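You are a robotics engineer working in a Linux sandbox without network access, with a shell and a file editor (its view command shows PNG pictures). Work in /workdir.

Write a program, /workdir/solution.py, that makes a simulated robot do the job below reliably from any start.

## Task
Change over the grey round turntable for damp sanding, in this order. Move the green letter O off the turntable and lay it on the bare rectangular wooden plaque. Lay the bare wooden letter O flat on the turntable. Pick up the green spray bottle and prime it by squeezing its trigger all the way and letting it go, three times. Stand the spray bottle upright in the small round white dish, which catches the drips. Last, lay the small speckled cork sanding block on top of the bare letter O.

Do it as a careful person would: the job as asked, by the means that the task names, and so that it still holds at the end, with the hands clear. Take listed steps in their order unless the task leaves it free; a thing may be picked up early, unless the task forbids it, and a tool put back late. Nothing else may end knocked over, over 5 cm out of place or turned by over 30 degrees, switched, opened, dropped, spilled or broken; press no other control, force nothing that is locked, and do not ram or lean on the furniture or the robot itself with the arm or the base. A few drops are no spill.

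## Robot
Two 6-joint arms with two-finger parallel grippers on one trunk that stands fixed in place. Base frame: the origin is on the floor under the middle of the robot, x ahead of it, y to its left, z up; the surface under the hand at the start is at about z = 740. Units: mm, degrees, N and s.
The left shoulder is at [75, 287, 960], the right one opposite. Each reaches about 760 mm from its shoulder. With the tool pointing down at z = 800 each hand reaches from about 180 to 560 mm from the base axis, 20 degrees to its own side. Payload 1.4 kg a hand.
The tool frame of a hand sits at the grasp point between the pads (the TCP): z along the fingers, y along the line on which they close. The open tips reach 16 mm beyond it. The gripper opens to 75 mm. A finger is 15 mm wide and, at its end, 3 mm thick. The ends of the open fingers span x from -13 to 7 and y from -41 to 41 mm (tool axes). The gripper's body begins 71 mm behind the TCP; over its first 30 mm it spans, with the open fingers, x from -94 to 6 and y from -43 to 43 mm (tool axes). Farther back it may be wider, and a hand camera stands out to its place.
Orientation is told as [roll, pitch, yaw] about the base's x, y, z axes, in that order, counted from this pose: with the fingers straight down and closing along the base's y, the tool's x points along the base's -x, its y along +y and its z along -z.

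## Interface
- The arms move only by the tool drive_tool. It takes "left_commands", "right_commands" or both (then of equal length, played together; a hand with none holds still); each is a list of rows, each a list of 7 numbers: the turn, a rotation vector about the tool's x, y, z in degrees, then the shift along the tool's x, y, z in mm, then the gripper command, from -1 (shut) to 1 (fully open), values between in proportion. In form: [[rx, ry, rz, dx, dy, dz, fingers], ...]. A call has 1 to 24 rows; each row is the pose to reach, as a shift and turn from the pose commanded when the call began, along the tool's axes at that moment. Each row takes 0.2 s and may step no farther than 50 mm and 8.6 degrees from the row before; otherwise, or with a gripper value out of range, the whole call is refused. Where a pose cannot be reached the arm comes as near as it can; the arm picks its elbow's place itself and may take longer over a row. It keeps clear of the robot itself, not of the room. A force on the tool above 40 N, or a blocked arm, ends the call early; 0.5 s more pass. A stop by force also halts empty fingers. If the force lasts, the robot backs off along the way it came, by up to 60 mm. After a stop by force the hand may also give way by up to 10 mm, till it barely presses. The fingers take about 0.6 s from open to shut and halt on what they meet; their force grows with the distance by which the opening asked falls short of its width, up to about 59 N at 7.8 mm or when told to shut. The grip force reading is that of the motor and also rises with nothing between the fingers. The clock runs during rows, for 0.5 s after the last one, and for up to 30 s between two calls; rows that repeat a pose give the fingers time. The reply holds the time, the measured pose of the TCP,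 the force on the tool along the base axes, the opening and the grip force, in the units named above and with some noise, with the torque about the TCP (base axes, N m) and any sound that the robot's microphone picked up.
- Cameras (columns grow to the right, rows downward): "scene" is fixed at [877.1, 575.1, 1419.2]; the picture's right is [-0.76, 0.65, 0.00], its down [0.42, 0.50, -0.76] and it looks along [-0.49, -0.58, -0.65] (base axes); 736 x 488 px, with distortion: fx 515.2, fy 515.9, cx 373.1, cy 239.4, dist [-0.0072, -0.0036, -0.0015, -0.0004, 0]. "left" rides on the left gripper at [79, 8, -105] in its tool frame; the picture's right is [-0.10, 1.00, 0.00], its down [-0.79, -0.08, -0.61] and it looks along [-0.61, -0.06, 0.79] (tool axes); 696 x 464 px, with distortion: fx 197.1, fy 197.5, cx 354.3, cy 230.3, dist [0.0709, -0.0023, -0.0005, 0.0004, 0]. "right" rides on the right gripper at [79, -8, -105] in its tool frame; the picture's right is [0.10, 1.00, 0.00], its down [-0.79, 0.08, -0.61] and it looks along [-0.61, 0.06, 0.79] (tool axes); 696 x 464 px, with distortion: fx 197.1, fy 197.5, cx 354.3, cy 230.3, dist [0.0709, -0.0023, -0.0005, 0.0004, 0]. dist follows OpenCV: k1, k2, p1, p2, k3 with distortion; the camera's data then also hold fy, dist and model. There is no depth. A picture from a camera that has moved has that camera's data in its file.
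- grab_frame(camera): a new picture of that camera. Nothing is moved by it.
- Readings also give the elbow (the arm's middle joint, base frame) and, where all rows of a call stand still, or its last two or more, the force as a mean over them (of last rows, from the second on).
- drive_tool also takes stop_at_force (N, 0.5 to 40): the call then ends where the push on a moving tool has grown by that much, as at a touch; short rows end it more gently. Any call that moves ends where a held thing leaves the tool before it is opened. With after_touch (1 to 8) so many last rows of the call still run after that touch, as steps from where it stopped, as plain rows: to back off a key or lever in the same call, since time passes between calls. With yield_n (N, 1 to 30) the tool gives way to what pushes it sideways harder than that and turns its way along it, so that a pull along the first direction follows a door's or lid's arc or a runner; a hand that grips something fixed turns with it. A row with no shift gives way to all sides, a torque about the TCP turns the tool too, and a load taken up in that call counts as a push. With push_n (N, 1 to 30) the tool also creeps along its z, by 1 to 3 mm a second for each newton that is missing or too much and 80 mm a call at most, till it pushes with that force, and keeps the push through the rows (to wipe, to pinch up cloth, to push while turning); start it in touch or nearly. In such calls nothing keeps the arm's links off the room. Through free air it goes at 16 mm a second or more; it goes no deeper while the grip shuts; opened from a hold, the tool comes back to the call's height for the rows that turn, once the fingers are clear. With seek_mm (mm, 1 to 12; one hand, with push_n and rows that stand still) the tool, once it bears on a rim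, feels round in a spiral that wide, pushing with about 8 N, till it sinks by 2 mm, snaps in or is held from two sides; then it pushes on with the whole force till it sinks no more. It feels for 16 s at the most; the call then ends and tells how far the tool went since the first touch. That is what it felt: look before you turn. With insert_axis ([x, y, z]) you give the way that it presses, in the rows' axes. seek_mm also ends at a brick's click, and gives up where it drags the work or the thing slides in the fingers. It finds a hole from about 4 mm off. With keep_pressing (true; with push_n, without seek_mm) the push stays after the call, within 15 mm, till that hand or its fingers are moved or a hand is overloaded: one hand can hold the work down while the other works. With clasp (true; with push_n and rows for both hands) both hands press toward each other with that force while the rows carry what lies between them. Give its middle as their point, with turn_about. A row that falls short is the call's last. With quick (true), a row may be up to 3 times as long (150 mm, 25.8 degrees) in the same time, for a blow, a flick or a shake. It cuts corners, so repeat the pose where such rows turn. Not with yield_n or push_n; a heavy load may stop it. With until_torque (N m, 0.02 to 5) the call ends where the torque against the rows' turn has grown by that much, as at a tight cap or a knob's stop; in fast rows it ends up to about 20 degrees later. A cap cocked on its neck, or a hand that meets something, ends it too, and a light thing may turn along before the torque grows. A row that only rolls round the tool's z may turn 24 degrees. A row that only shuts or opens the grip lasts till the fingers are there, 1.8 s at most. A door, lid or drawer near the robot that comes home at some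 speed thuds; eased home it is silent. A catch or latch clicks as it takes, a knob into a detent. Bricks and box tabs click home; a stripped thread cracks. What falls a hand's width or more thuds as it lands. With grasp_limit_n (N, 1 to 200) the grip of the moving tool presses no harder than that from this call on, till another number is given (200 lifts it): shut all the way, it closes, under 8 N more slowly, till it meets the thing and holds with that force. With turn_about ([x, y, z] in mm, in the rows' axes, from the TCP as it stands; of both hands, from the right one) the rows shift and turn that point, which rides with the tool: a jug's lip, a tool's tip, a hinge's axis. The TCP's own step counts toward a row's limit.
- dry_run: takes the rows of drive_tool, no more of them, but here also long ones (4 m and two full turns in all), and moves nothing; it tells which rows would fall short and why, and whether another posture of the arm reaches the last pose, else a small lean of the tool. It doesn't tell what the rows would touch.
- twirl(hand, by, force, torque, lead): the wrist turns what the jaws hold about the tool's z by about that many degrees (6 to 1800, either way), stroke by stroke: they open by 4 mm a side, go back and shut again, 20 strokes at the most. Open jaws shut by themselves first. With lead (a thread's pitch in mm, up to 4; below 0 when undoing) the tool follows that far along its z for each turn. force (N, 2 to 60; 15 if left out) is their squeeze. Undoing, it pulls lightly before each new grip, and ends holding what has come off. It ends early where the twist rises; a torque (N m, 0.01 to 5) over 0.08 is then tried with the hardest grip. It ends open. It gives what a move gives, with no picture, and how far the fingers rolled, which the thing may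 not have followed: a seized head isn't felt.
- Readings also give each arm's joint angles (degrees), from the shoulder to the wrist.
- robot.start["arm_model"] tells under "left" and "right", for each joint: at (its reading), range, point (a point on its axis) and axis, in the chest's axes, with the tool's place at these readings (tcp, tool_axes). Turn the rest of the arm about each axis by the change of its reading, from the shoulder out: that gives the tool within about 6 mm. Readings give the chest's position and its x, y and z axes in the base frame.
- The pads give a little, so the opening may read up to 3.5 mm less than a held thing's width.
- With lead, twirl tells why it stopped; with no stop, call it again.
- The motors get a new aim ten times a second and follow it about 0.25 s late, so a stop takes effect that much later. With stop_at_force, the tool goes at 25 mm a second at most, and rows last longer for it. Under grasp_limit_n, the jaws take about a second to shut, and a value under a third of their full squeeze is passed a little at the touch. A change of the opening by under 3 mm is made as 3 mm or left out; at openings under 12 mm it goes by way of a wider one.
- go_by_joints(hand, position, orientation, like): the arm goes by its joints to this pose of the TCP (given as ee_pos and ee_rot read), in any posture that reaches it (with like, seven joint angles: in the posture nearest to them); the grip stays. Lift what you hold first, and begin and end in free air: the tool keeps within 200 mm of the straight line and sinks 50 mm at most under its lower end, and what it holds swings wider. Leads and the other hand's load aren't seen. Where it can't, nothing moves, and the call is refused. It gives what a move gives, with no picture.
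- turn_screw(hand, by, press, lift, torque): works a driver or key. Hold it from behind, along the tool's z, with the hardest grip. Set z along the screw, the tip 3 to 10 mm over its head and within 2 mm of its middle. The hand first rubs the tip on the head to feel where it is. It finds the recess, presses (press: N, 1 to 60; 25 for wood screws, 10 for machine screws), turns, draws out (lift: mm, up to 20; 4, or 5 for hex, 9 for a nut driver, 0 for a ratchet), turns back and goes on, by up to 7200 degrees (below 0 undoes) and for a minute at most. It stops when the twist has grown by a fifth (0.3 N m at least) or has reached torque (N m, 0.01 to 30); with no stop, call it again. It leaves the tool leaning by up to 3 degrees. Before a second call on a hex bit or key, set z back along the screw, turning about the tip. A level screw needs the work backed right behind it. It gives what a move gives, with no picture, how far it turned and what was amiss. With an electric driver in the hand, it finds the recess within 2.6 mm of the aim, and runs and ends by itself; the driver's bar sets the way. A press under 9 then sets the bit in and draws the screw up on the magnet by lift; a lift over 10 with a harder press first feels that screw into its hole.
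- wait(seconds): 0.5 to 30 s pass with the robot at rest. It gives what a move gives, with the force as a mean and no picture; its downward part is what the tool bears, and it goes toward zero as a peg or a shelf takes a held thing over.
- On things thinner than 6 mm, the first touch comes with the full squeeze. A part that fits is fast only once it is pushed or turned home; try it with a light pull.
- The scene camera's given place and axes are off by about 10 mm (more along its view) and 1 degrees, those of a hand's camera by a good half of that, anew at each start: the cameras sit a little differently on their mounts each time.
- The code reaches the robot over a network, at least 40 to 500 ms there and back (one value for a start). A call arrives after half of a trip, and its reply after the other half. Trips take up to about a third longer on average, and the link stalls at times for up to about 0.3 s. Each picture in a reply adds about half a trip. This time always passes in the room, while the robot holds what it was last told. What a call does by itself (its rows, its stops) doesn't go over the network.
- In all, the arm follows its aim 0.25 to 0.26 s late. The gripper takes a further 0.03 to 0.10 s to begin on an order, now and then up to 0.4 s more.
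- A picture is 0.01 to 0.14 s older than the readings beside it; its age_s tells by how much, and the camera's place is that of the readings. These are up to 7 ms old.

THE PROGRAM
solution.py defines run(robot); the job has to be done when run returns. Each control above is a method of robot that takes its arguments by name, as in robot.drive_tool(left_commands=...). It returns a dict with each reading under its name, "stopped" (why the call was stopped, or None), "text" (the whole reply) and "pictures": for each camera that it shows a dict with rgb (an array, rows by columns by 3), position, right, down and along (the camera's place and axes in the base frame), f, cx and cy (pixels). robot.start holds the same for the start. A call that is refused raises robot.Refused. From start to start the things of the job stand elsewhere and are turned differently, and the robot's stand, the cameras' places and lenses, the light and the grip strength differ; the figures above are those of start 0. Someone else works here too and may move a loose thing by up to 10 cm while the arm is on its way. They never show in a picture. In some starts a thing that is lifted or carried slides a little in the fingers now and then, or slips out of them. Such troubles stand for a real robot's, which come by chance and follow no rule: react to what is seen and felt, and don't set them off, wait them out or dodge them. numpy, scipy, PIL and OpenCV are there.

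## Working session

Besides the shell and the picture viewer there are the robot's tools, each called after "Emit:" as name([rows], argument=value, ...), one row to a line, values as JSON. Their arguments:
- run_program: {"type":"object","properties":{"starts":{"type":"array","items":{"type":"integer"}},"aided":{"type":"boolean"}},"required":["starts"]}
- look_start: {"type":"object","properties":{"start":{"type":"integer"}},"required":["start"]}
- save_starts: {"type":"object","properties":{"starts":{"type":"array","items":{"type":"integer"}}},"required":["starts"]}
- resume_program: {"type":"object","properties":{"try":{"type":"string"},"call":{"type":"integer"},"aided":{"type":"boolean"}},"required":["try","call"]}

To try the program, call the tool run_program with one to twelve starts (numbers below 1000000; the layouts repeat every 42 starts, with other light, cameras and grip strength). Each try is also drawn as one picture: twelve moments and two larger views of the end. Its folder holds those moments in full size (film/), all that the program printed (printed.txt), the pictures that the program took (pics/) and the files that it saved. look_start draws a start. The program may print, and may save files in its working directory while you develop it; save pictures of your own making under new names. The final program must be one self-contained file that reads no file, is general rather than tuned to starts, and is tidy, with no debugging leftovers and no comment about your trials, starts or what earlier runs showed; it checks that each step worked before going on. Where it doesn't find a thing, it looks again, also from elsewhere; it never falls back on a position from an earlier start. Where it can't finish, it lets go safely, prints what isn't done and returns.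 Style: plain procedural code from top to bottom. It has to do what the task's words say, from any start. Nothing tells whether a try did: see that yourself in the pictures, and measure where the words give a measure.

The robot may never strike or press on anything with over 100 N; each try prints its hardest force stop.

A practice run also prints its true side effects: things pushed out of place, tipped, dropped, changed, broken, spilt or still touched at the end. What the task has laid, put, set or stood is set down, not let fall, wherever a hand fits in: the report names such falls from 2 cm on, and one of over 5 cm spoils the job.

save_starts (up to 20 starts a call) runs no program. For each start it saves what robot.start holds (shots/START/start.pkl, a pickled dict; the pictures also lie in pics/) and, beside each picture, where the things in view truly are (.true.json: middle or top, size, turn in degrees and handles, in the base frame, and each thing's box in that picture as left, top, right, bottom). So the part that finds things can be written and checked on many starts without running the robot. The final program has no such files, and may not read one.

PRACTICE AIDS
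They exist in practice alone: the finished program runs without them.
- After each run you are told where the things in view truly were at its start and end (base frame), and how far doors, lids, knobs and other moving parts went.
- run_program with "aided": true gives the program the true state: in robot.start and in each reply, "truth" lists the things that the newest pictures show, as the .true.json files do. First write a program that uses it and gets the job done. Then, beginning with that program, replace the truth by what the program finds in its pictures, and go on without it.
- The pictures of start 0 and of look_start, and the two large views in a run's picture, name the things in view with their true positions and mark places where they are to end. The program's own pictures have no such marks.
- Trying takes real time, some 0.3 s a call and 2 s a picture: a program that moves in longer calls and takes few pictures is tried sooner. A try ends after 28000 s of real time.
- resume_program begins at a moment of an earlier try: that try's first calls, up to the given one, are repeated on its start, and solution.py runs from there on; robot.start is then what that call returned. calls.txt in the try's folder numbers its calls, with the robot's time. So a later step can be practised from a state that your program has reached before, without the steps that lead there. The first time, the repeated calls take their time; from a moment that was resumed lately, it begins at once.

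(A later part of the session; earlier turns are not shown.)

```bash
cd /workdir; cat src/a_geometry.py; cat src/d_plan.py
```

```text
"""Changes the turntable over for damp sanding.

The shapes of the things are fitted to the edges in the pictures. One Kalman filter holds their
places together with the errors of the cameras and of the arms' readings. Every grasp, set-down and
path is chosen by reach and clearance, and every step is checked by touch and by sight.
Lengths are in mm, angles in degrees, poses are 4 x 4 matrices in the base frame.
"""
import cv2
import numpy as np
from numpy.linalg import inv, norm
from scipy.spatial.transform import Rotation

TABLE = 740.0
SIDE = {"left": 1.0, "right": -1.0}
OTHER = {"left": "right", "right": "left"}
UP = np.array([0.0, 0.0, 1.0])
DOWN = np.diag([-1.0, 1.0, -1.0])


# ---------------------------------------------------------------- poses

def pose(position, rotation=np.eye(3)):
    position = np.asarray(position, float)
    T = np.zeros(np.broadcast_shapes(position.shape[:-1], rotation.shape[:-2]) + (4, 4))
    T[..., :3, :3], T[..., :3, 3], T[..., 3, 3] = rotation, position, 1
    return T


def turn(axes, angles):
    return Rotation.from_euler(axes, angles, degrees=True).as_matrix()


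def twist(x):
    """The pose of a shift and a rotation vector."""
    return pose(x[..., :3], Rotation.from_rotvec(x[..., 3:], degrees=True).as_matrix())


def untwist(T):
    return np.concatenate([T[..., :3, 3], Rotation.from_matrix(T[..., :3, :3]).as_rotvec(degrees=True)], -1)


def apply(T, points):
    return points @ np.swapaxes(T[..., :3, :3], -1, -2) + T[..., None, :3, 3]


def apart(A, B):
    """Distance and angle between two poses."""
    x = untwist(inv(A) @ B)
    return norm(x[..., :3], axis=-1), norm(x[..., 3:], axis=-1)


def raised(T, height):
    return pose(height * UP) @ T


def pointing(position, heading, tilt, roll=0):
    """A tool pose whose fingers lean from straight down towards a heading."""
    return pose(position, turn("ZY", np.stack(np.broadcast_arrays(heading, -tilt), -1)) @ DOWN @ turn("z", roll))


def level(T, height):
    """A pose stood upright at a height, with its heading kept."""
    return pose([*T[:2, 3], height], turn("z", np.degrees(np.arctan2(T[1, 0], T[0, 0]))))


def unit(vectors):
    return vectors / norm(vectors, axis=-1, keepdims=True)


def ramp(value, zero, one):
    return np.clip((value - zero) / (one - zero), 0, 1)


# ---------------------------------------------------------------- shapes
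# A shape is a list of parts. A part is a stack of rounded rectangles, each given as
# (z, x from, x to, y from, y to, corner radius), with a colour and perhaps a hole through it.

def slab(bottom, top, half_x, half_y, radius):
    return [(z, -half_x, half_x, -half_y, half_y, radius) for z in (bottom, top)]


def turned(profile, x=0):
    return [(z, x - r, x + r, -r, r, r) for z, r in profile]


def skin(rows, step):
    """Rings of points on the side of a stack, with their normals."""
    z = np.linspace(rows[0, 0], rows[-1, 0], max(2, int((rows[-1, 0] - rows[0, 0]) / step) + 1))
    x0, x1, y0, y1, r = (np.interp(z, rows[:, 0], rows[:, k])[:, None] for k in range(1, 6))
    half = (x1 - x0) / 2 - r, (y1 - y0) / 2 - r
    corners = np.array([(1, 1), (-1, 1), (-1, -1), (1, -1), (1, 1)])
    ring = []
    for k in range(4):
        ring += [(*corners[k], k + t) for t in np.linspace(0, 1, 2 + int(1.57 * r.max() / step))]
        ring += [(*(corners[k] * (1 - t) + corners[k + 1] * t), k + 1)
                 for t in np.linspace(0, 1, 1 + int(2 * half[k % 2].max() / step))[1:-1]]
    u, v, quarter = np.array(ring).T
    cos, sin = np.cos(quarter * np.pi / 2), np.sin(quarter * np.pi / 2)
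    x, y = (x0 + x1) / 2 + u * half[0] + r * cos, (y0 + y1) / 2 + v * half[1] + r * sin
    normals = np.stack(np.broadcast_arrays(cos, sin, -np.gradient(x * cos + y * sin, z, axis=0)), -1)
    return np.stack(np.broadcast_arrays(x, y, z[:, None]), -1), unit(normals)


def part(rows, colour=None, hole=None, step=4):
    rows = np.array(rows, float)
    hole = None if hole is None else np.array(hole, float)
    skins = [skin(rows, step)] if colour else []
    if hole is not None:
        points, normals = skin(hole, step)
        skins.append((points, -normals))
    return {"rows": rows, "hole": hole, "colour": colour, "skins": skins,
            "low": rows[:, [1, 3, 0]].min(0), "high": rows[:, [2, 4, 0]].max(0)}


def side_distance(rows, points):
    x0, x1, y0, y1, r = (np.interp(points[..., 2], rows[:, 0], rows[:, k]) for k in range(1, 6))
    a = np.abs(points[..., 0] - (x0 + x1) / 2) - (x1 - x0) / 2 + r
    b = np.abs(points[..., 1] - (y0 + y1) / 2) - (y1 - y0) / 2 + r
    return corner_distance(a, b) - r


def corner_distance(a, b):
    return np.hypot(np.maximum(a, 0), np.maximum(b, 0)) + np.minimum(np.maximum(a, b), 0)


def part_distance(piece, points):
    """How far points lie outside a part; negative inside it."""
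    side = side_distance(piece["rows"], points)
    if piece["hole"] is not None:
        side = np.maximum(side, -side_distance(piece["hole"], points))
    return corner_distance(side, np.maximum(piece["low"][2] - points[..., 2], points[..., 2] - piece["high"][2]))


def distance(solids, points, most=60.0):
    """The distance of points from the nearest of some (shape, pose) pairs, up to a limit."""
    flat = points.reshape(-1, 3)
    x, y, z = np.ascontiguousarray(flat.T)
    nearest = np.full(len(flat), most)
    for shape, T in solids:
        for piece in SHAPES[shape]:
            middle = apply(T, (piece["low"] + piece["high"])[None] / 2)[0]
            half = np.abs(T[:3, :3]) @ (piece["high"] - piece["low"]) / 2 + most
            near = np.flatnonzero(np.abs(z - middle[2]) < half[2])
            near = near[np.abs(y[near] - middle[1]) < half[1]]
            near = near[np.abs(x[near] - middle[0]) < half[0]]
            local = (flat[near] - T[:3, 3]) @ T[:3, :3]
            nearest[near] = np.minimum(nearest[near], part_distance(piece, local))
    return nearest.reshape(points.shape[:-1])


def hidden(solids, points, eye):
    """Which points cannot be seen from an eye."""
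    blocked = np.zeros(len(points), bool)
    for shape, T in solids:
        start = (points - T[:3, 3]) @ T[:3, :3]
        ray = (eye - points) @ T[:3, :3] + 1e-6
        length = norm(ray, axis=1)
        for piece in SHAPES[shape]:
            a, b = (piece["low"] - start) / ray, (piece["high"] - start) / ray
            enter = np.maximum(np.minimum(a, b).max(1), 1.5 / length)
            leave = np.minimum(np.maximum(a, b).min(1), 1)
            k = np.flatnonzero((enter < leave) & ~blocked)
            t = np.linspace(enter[k], leave[k], 16)[1:-1, :, None]
            blocked[k] = part_distance(piece, start[k] + t * ray[k]).min(0) < -0.4
    return blocked


def cloud(shape, step):
    """Points spread over a shape's sides."""
    points = np.concatenate([skin(piece["rows"], step)[0].reshape(-1, 3) for piece in SHAPES[shape]])
    return points[np.unique(np.round(points / step * 1.5), axis=0, return_index=True)[1]]


def letter(colour):
    return [part(slab(0, 31, 55, 75, 45.5), colour, hole=slab(0, 31, 19, 39.5, 18))]


FINGER = [(z, x, 6, inner, outer, 0.1) for z, x, inner, outer in
          [(-63, -83, 4, 24), (-52, -70, 4, 24), (-43, -60, 3.8, 20), (-28, -44, 2.2, 13.7), (-14, -30, 1.1, 7.8),
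           (-2, -20.3, 0.5, 5.6), (8, -10.5, 0.1, 3.9), (14, 2.7, 0.1, 2.1)]]
MIRRORED = [(z, x0, x1, -y1, -y0, r) for z, x0, x1, y0, y1, r in FINGER]
SHAPES = {
    "turntable": [part(turned([(49, 110), (58, 110)]), "bright"), part(turned([(0, 76), (49, 76)]))],
    "green O": letter("mint"),
    "bottle": [
        part([(z, -a, a, -b, b, r) for z, a, b, r in
              [(0, 37, 22, 18), (5, 40.5, 25.5, 22), (74, 40.5, 25.5, 22), (82, 38.5, 24.5, 21), (100, 30, 21, 19),
               (130, 14.5, 13.5, 13.5), (138, 12.7, 12.7, 12.7), (161, 12.7, 12.7, 12.7)]], "green"),
        part(turned([(161, 15.7), (181, 15.7)]), "orange"),
        part(turned([(181, 10), (192, 10)]), "orange"),
        part([(181, 30, 39, -13, 13, 3), (191, 15, 38, -13, 13, 3), (193, -10, 37.5, -13, 13, 3),
              (203, -45, 35.5, -13, 13, 3), (212, -45, 33, -13, 13, 3), (221, -45, 25, -13, 13, 3),
              (224, -45, -20, -12, 12, 3)], "white"),
        part([(205, -58, -45, -8, 8, 1), (221, -58, -45, -8, 8, 1)], "orange"),
        part([(154, -45, -39, -5, 5, 1), (175, -47.3, -39.5, -5.5, 5.5, 1), (200, -40, -31, -5.5, 5.5, 1)], "orange")],
    "bare O": letter("tan"),
    "dish": [part(turned([(0, 34), (8, 40), (18, 43), (24, 50), (27, 52)]), "white")],
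    "plaque": [part(slab(0, 18, 85, 55, 18), "tan")],
    "block": [part(slab(0, 30, 55, 31, 4), "cork")],
    "finger": [part(FINGER[:3]), part(FINGER[2:], "dark", step=2)],
    "thumb": [part(MIRRORED[:3]), part(MIRRORED[2:], "dark", step=2)],
    "palm": [part([(z, -95, 6, -46, 46, 2) for z in (-102, -63)]), part(turned([(-200, 29), (-102, 29)], -44))],
    "camera": [part([(z, -20, 80, -8, 8, 2) for z in (-135, -119)]),
               part([(-141, 84, 88, -19, 19, 1), (-127, 73, 104, -19, 19, 1), (-110, 89, 93, -19, 19, 1)])],
    "upper arm": [part(turned([(-35, 40), (295, 40)]))],
    "forearm": [part(turned([(-30, 45), (280, 45)]))],
    "wrist": [part(turned([(-20, 45), (105, 45)]))],
    "shoulder": [part(turned([(-100, 50), (0, 50)]))],
    "stand": [part([(z, -80, 160, -430, 430, 1) for z in (800, 860)]), part(turned([(860, 30), (1500, 30)], -20)),
              part(turned([(0, 70), (800, 70)]))],
}
THINGS = ["turntable", "green O", "bottle", "bare O", "dish", "plaque", "block"]
FINGERS = ["finger", "thumb"]
TOPS = {"turntable": 58, "green O": 31, "bare O": 31, "dish": 10, "plaque": 18, "block": 30}


# ---------------------------------------------------------------- the arms

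UPPER_ARM, FOREARM, FOREARM_BEND = 264.0, np.hypot(60, 245), np.arctan2(60, 245)
JOINT_LOW = np.array([-148.0, -88, 16, -88, 2, -118])
JOINT_HIGH = np.array([173.0, 118, 175, 88, 178, 118])


def arm_axes(heading):
    """The level directions along and across an arm that is swung to a heading (radians)."""
    cos, sin = np.cos(heading), np.sin(heading)
    return np.stack([cos, sin, 0 * cos], -1), np.stack([-sin, cos, 0 * cos], -1)


def forward(hand, angles):
    """The tool pose, and the points of shoulder, elbow and both wrist joints."""
    q = np.radians(np.moveaxis(angles, -1, 0))[..., None]
    side = SIDE[hand]
    along, across = arm_axes(-side * q[0, ..., 0])
    pitch = q[1] + q[2] + q[3]
    upper, fore, link, normal = (np.sin(a) * along + np.cos(a) * UP for a in
                                 (q[1], q[1] + q[2] - FOREARM_BEND, pitch, pitch + np.pi / 2))
    joints = np.cumsum([[60, 300 * side, 960] + 20 * along, UPPER_ARM * upper, FOREARM * fore, 74 * link], 0)
    z = np.sin(q[4]) * link - side * np.cos(q[4]) * across
    x = np.cos(q[5]) * normal - side * np.sin(q[5]) * np.cross(z, normal)
    return pose(joints[3] + 166.3 * z + 44 * x, np.stack([x, np.cross(z, x), z], -1)), np.moveaxis(joints, 0, -2)


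def backward(hand, T):
    """The joint angles for a tool pose, and how many mm the arm could stretch farther."""
    side = SIDE[hand]
    x, z = T[..., :3, 0], T[..., :3, 2]
    wrist = T[..., :3, 3] - 166.3 * z - 44 * x - [60, 300 * side, 960]
    heading = np.arctan2(wrist[..., 1], wrist[..., 0])
    along, across = arm_axes(heading)
    pitch = (np.arctan2((z * along).sum(-1), z[..., 2]) + np.pi / 2) % (2 * np.pi) - np.pi / 2
    normal = np.cos(pitch)[..., None] * along - np.sin(pitch)[..., None] * UP
    yaw = np.arccos(np.clip(-side * (z * across).sum(-1), -1, 1))
    roll = np.arctan2(-side * (x * np.cross(z, normal)).sum(-1), (x * normal).sum(-1))
    out = np.hypot(wrist[..., 0], wrist[..., 1]) - 20 - 74 * np.sin(pitch)
    high = wrist[..., 2] - 74 * np.cos(pitch)
    span = np.hypot(out, high)
    bend = np.arccos(np.clip((span ** 2 - UPPER_ARM ** 2 - FOREARM ** 2) / (2 * UPPER_ARM * FOREARM), -1, 1))
    shoulder = np.arctan2(out, high) - np.arctan2(FOREARM * np.sin(bend), UPPER_ARM + FOREARM * np.cos(bend))
    elbow = bend + FOREARM_BEND
    angles = np.stack([-side * heading, shoulder, elbow, pitch - shoulder - elbow, yaw, roll], -1)
    return np.degrees(angles), UPPER_ARM + FOREARM - span


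# ---------------------------------------------------------------- clearance
# For planning, a hand is a set of balls in its tool frame: x, y, z, radius and the gap it likes.

HAND_BALLS = ([(88, y, -126, 14, 25) for y in (-7, 7)] + [(55, 0, -127, 10, 25), (20, 0, -127, 12, 25)]
              + [(-44, 0, z, 32, 30) for z in (-125, -160, -195)]
              + [(x, y, -82, 24, 25) for x in (-12, -45, -78) for y in (-27, 27)])
FINGER_BALLS = [(-8, 12, -50, 15, 15), (-40, 12, -52, 15, 15), (-70, 12, -58, 15, 15), (-3, 6, -25, 9, 10),
                (-28, 6, -26, 9, 10), (1, 3, -6, 5, 7), (-15, 3, -4, 5, 7), (2, 2, 11, 4, 6), (-5, 2, 7, 4, 6)]
ARM_BALLS = [(0.6, 40), (1, 48), (1.25, 42), (1.5, 40), (1.75, 40), (2, 42), (2.5, 42), (3, 42)]
HOVER = 60
REGRASP = 6
BEND = 12
LOADS = {name: cloud(name, 22) for name in THINGS}


def balls(belief, hand, angles, opening):
    """The middles, radii and wanted gaps of the balls that stand for a hand and its arm."""
    T, joints = true_arm(belief, hand, angles)
    own = np.array(HAND_BALLS + [(x, side * (y + opening / 2), *rest) for x, y, *rest in FINGER_BALLS for side in (-1, 1)])
    along, radii = np.array(ARM_BALLS).T
    shares = np.maximum(0, 1 - np.abs(along[:, None] - np.arange(4)))
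    return (np.concatenate([apply(T, own[:, :3]), shares @ joints], -2),
            np.r_[own[:, 3], radii], np.r_[own[:, 4], np.full(len(radii), 35)])


def obstacles(world, *ignored):
    belief = world["belief"]
    return [("stand", np.eye(4))] + [(name, T) for name, T in belief["place"].items()
                                     if name not in ignored and not belief["holder"][name]]


def other_arm(world, hand):
    other = OTHER[hand]
    load = [(name, thing_pose(world, name)) for name in THINGS if name == held(world, other)]
    return arm_solids(world["belief"], other, world["angles"][other], world["width"][other]) + load


def charted(chart, points):
    cell = np.clip(np.rint((points[..., :2] - FIELD[0, 0, :2]) / CELL), 0, np.array(chart.shape) - 1).astype(int)
    return chart[cell[..., 0], cell[..., 1]]


def clutter_gap(world, points):
    top = TABLE + 36 + 190 * ramp(charted(world["outside"], points), 240, 560)
    return corner_distance(charted(world["clutter gap"], points), points[..., 2] - top)


def arm_gaps(world, hand, angles, opening, solids):
    """For each ball its gap to known things, table and own arm, its gap to other things, and the gap it likes."""
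    points, radii, wanted = balls(world["belief"], hand, angles, opening)
    known = np.minimum(distance(solids, points, 85), points[..., 2] - TABLE)
    count = len(HAND_BALLS)
    shoulder = np.array([60, 300 * SIDE[hand], 900])
    for own in (shoulder, shoulder + 60 * UP, (shoulder + 2 * points[..., -8:-7, :]) / 3, points[..., -8:-7, :]):
        known[..., :count] = np.minimum(known[..., :count], norm(points[..., :count, :] - own, axis=-1) - 45)
    return known - radii, clutter_gap(world, points) - radii, wanted


def posture_cost(world, hand, poses, opening, solids, way=HOVER * UP):
    """What it costs in reach and clearance to bring a tool to each pose from a way off; inf if it can't."""
    flat = poses.reshape(-1, 4, 4)
    way = np.broadcast_to(way, poses.shape[:-2] + (3,)).reshape(-1, 3)
    cost = np.zeros(len(flat))
    for share in (0, 1):
        live = np.flatnonzero(np.isfinite(cost))
        angles, margin = readings_for(world["belief"], hand, pose(share * way[live]) @ flat[live])
        cost[live] = np.maximum(cost[live], np.where(margin > 2, 6 * ramp(margin, 22, 2) ** 2, np.inf))
        live, angles = live[margin > 2], angles[margin > 2]
        for part_of in np.array_split(np.arange(len(live)), 1 + len(live) // 20000):
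            known, other, wanted = arm_gaps(world, hand, angles[part_of], opening, solids)
            tight = np.where(known > 1.5, 10 * ramp(known, wanted, 2) ** 2, np.inf).max(-1, initial=0)
            tight += 12 * (ramp(other, 0.6 * wanted, -6) ** 2).max(-1, initial=0)
            cost[live[part_of]] += tight * (1 - 0.6 * share)
    return cost.reshape(poses.shape[:-2])


def resting_cost(world, name, poses, solids, wanted):
    """What it costs in clearance to lower a thing to each pose."""
    points = apply(poses, LOADS[name])
    known = np.min([distance(solids, points + height * UP, wanted).min(-1) for height in (2, 25, 50)], 0)
    other = clutter_gap(world, points).min(-1)
    return np.where(known > 2, 12 * ramp(known, wanted, 0) ** 2, np.inf) + 14 * ramp(other, 0.6 * wanted, -8) ** 2


# ---------------------------------------------------------------- grasps and goals

def pinch(point, heading, tilt, depth):
    """The tool pose that sinks the pads to a depth round a point of a top face, and their length there."""
    T = pointing([0, 0, 0], heading, tilt)
    pad = apply(T, PAD)
    sunk = pad[:, 2] < pad[:, 2].min() + depth
    forwards = np.array([np.cos(np.radians(heading)), np.sin(np.radians(heading)), 0])
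    span = pad[sunk] @ forwards
    return pose(point - forwards * (span.min() + span.max()) / 2 - (pad[:, 2].min() + depth) * UP) @ T, np.ptp(span)


PAD = np.array([(x, 0, z + 1) for z in np.arange(-45, 14.5) for x in (6, np.interp(z, *np.array(FINGER).T[:2]))])
TILTS = (-15, 0, 15, 27, 36, 42, 47, 52, 56, 60, 64)


def letter_grasps():
    """Across the wall of an O, with one finger in its hole. In a bend of the wall the O is apt to twist."""
    places = [((37, y), 90, 58 - 2 * abs(y), 0) for y in (-11, 0, 11)]
    places += [((37.5 * np.cos(np.radians(a)), 21 + 37 * np.sin(np.radians(a))), 90 + a, 26, BEND) for a in range(18, 180, 18)]
    for (x, y), heading, room, cost in places:
        for side in (1, -1):
            for back in (0, 180):
                for tilt in TILTS:
                    for depth, shallow in ((21, 0), (15, 1.5)):
                        T, length = pinch([side * x, side * y, 31], heading + back, tilt, depth)
                        if length < room:
                            yield T, cost + shallow + 1.5 * ramp(abs(tilt - 20), 20, 45)


def block_grasps():
    for x in (-25, -12, 0, 12, 25):
        for heading in (0, 180):
            for tilt in TILTS:
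                for depth, shallow in ((20, 0), (14, 1.5)):
                    yield pinch([x, 0, 30], heading, tilt, depth)[0], (x / 18) ** 2 + shallow + ramp(abs(tilt - 20), 20, 45)


def bottle_grasps():
    """Across the head, which leaves the trigger and the collar free for the other hand."""
    for x in (-14, -2, 10):
        for heading in (0, 180):
            for tilt in range(-10, 76, 5):
                yield pinch([x, 0, 223], heading, tilt, 25)[0], ((x + 2) / 10) ** 2 + 2 * ramp(abs(tilt - 30), 15, 45)


def neck_grasps():
    """For a bottle that lies on its side."""
    for T in LYING:
        for heading in (90, -90):
            for tilt in (-30, -15, 0, 15):
                yield inv(T) @ pinch(apply(T, np.array([[0, 0, 158]]))[0] + 13 * UP, heading, tilt, 27)[0], 0


def gather(grasps):
    return tuple(np.array(column) for column in zip(*grasps))


GRASPS = {"green O": gather(letter_grasps()), "bare O": gather(letter_grasps()), "block": gather(block_grasps()),
          "bottle": gather(bottle_grasps()), "fallen bottle": gather(neck_grasps())}
WIDTHS = {"green O": 36, "bare O": 36, "block": 62, "bottle": 26}
OPENINGS = {"green O": 64, "bare O": 64, "block": 75, "bottle": 70}


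def upright(T):
    return T[2, 2] > np.cos(np.radians(20))


def goals(world, name, target, step):
    """The poses in which a thing may end on its target, with what each costs."""
    base = world["belief"]["place"][target]
    if target == "plaque":
        along, across = np.arange(-36, 37, 12 * step / 10), np.arange(-39, 40, 3)
    else:
        along = across = {"turntable": [-30, -15, 0, 15, 30], "bare O": [-10, 0, 10], "dish": [0]}[target]
    x, y, heading = np.meshgrid(along, across, np.arange(0, 360, step), indexing="ij")
    poses = base @ pose(np.stack([x, y, 0 * x + TOPS[target]], -1), turn("z", heading.ravel()).reshape(x.shape + (3, 3)))
    crooked = {"plaque": 7 * ramp(np.abs(heading % 180 - 90), 0, 45), "bare O": ramp(np.abs(heading % 180 - 90), 0, 45)}
    cost = (x ** 2 + y ** 2) / {"plaque": 100, "turntable": 200}.get(target, 40) + crooked.get(target, 0)
    cost = cost + resting_cost(world, name, poses, obstacles(world, name, target, *CARRIERS.get(target, ())), 10)
    keep = np.isfinite(cost) & (np.argsort(np.argsort(cost, 1), 1) < 3) & (cost < cost.min() + 25)
    return poses[keep], cost[keep] - cost.min()


def free_spots(world, name):
    """Poses near the job's things at which a thing can be put down for a while, with their costs."""
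    step, margin, headings = (10, 170, np.arange(0, 360, 30)) if name == "bottle" else (7, 20, np.arange(0, 180, 22.5))
    places = FIELD[::step, ::step][world["outside"][::step, ::step] < margin] + TABLE * UP
    here = thing_pose(world, name)[None, :3, 3] * [1, 1, 0]
    places = np.vstack([places, here + ground(world["belief"], name, here) * UP])
    poses = pose(places[:, None], turn("z", headings))
    cost = resting_cost(world, name, poses, obstacles(world, name), 30) + 6 * ramp(poses[..., 0, 3], 260, 200)
    if name == "green O" and places[-1, 2] > TABLE + 40:
        cost[-1] = 0
    return poses[cost < 6], cost[cost < 6]


def spots_out_of_the_way(world):
    """Free spots for the bottle, which cost the more the nearer they are to the arms' ways to the other things."""
    poses, cost = free_spots(world, "bottle")
    ways = np.array([(1 - share) * np.array([60, 300 * side]) + share * thing_pose(world, name)[:2, 3]
                     for side in SIDE.values() for name in ("turntable", "plaque", "bare O") for share in (0.5, 0.65, 0.8, 1)])
    cost = cost + 20 * ramp(norm(poses[:, None, :2, 3] - ways, axis=-1).min(1), 230, 60)
    cost = cost + 5 * ramp(norm(poses[:, :2, 3] - thing_pose(world, "dish")[:2, 3], axis=1), 180, 100)
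    cheapest = np.argsort(cost)[:400]
    return poses[cheapest], cost[cheapest]


def laying_cost(world, hand, name, grasps, ends):
    """What it costs to lay a thing down in each of some poses, for each grasp."""
    return posture_cost(world, hand, ends[0] @ grasps[:, None], OPENINGS[name] - 10, obstacles(world, name)) + ends[1]


def cheapest_laying(world, name, ends):
    """The onward cost for a plan whose end is one of some poses."""
    return lambda hand, grasps: laying_cost(world, hand, name, grasps, ends).min(1, initial=np.inf)


def plan(world, name, onward_cost):
    """The cheapest way to take a thing for its next use, at once or by way of a free spot.

    onward_cost(hand, grasps) tells what that use costs. Returns the whole cost, the hand, its grasp
    and the spot to go to first, if any.
    """
    now, solids, opening = world["belief"]["place"][name], obstacles(world, name), OPENINGS[name]
    grasps, grasp_cost = GRASPS[name]
    first, first_cost = GRASPS[name if upright(now) or name != "bottle" else "fallen bottle"]
    for failed in world["failed grasps"][name]:
        first_cost = first_cost + 8 * ramp(np.max(apart(first, failed), 0), 25, 0)
    taking = {hand: first_cost + posture_cost(world, hand, now @ first, opening, solids) for hand in SIDE}
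    options = [(np.inf, None, None, None)]
    for hand in SIDE:
        able = np.flatnonzero(taking[hand] < taking[hand].min() + 25)
        if len(able) and first is grasps:
            total = taking[hand][able] + onward_cost(hand, grasps[able])
            options.append((total.min(), hand, grasps[able[total.argmin()]], None))
    spots, spot_cost = free_spots(world, name)
    if min(option[0] for option in options) > REGRASP + 4 and len(spots):
        onwards = np.full(len(spots), np.inf)
        for hand in SIDE:
            rest = grasp_cost + onward_cost(hand, grasps)
            able = np.argsort(rest)[:60]
            total = posture_cost(world, hand, spots[:, None] @ grasps[able], opening, solids) + rest[able]
            onwards = np.minimum(onwards, total.min(1))
        useful = np.argsort(onwards + spot_cost)[:150]
        for hand in SIDE:
            able = np.argsort(taking[hand])[:200]
            total = posture_cost(world, hand, spots[useful, None] @ first[able], opening, solids) + taking[hand][able]
            total += (onwards + spot_cost)[useful, None] + REGRASP
            spot, grasp = np.unravel_index(total.argmin(), total.shape)
            options.append((total.min(), hand, first[able[grasp]], spots[useful[spot]]))
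    return min(options, key=lambda option: option[0])


def bottle_in_the_way(world, name, target):
    """Whether it is the bottle that makes a thing hard to bring to its target."""
    def cost(case):
        return plan(case, name, cheapest_laying(case, name, goals(case, name, target, 10)))[0]

    usual = cost(world)
    return usual > 14 and usual > cost({**world, "belief": without(world["belief"], "bottle")}) + 6


# The squeezing hand comes from the side, with one finger before the trigger and one behind the collar.
SQUEEZES = np.array([pointing([-15.5, 0, height], heading, tilt, roll) @ pose([0, 0, 4]) for heading in (90, -90)
                     for height, roll, tilts in ((147, 0, (90, 96, 102)), (163, 180, (60, 70, 80, 90))) for tilt in tilts])
OPEN_HAND = np.concatenate([apply(T, cloud(shape, 8)) for shape, T in
                            finger_solids(np.eye(4), 75) + finger_solids(np.eye(4), 48) + [("palm", np.eye(4))]])
RUN_IN = 70


def priming_options(world, holder, grasps):
    """For each grasp of the bottle: the least cost of priming, the bottle's pose and the other hand's squeeze."""
    solids = obstacles(world, "bottle")
    places = FIELD[::12, ::12][world["outside"][::12, ::12] < 300]
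    places = places[(np.abs(places[:, 0] - 420) < 200) & (np.abs(places[:, 1]) < 330)]
    places = (places[:, None] + np.outer(TABLE + np.array([55, 95, 135]), UP)).reshape(-1, 3)
    poses = pose(places[:, None], turn("z", np.arange(0, 360, 15))).reshape(-1, 4, 4)
    load, middle = apply(poses, LOADS["bottle"]), poses[:, :3, 3]
    below = middle * [1, 1, 0] + (TABLE + 10) * UP
    cost = (12 * ramp(np.minimum(distance(solids, load), clutter_gap(world, load)).min(1), 40, 10) ** 2
            + 3 * ramp(np.minimum(distance(solids, below, 100), clutter_gap(world, below)), 100, 0)
            + (middle[:, 2] - TABLE) / 25 + np.maximum(charted(world["outside"], middle), 0) / 40 + poses[:, 0, 0] - 1)
    poses, cost = poses[cost < 14], cost[cost < 14]
    tools = poses[:, None] @ SQUEEZES
    cost = cost[:, None] + posture_cost(world, OTHER[holder], tools, 75, solids, -RUN_IN * tools[..., :3, 2])
    keep = np.argsort(cost.min(1))[:500]
    poses, cost = poses[keep], cost[keep]
    holding = posture_cost(world, holder, poses @ grasps[:, None], WIDTHS["bottle"], solids, 10 * UP)
    gaps = np.array([distance(finger_solids(grasp, WIDTHS["bottle"]) + [("palm", grasp), ("camera", grasp)],
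                              apply(SQUEEZES, OPEN_HAND), 30).min(1) for grasp in grasps])
    total = cost + holding[..., None] + np.where(gaps > 4, 12 * ramp(gaps, 25, 0) ** 2, np.inf)[:, None]
    place, squeeze = np.unravel_index(total.reshape(len(grasps), -1).argmin(1), cost.shape)
    return total.min((1, 2)), poses[place], SQUEEZES[squeeze]
```

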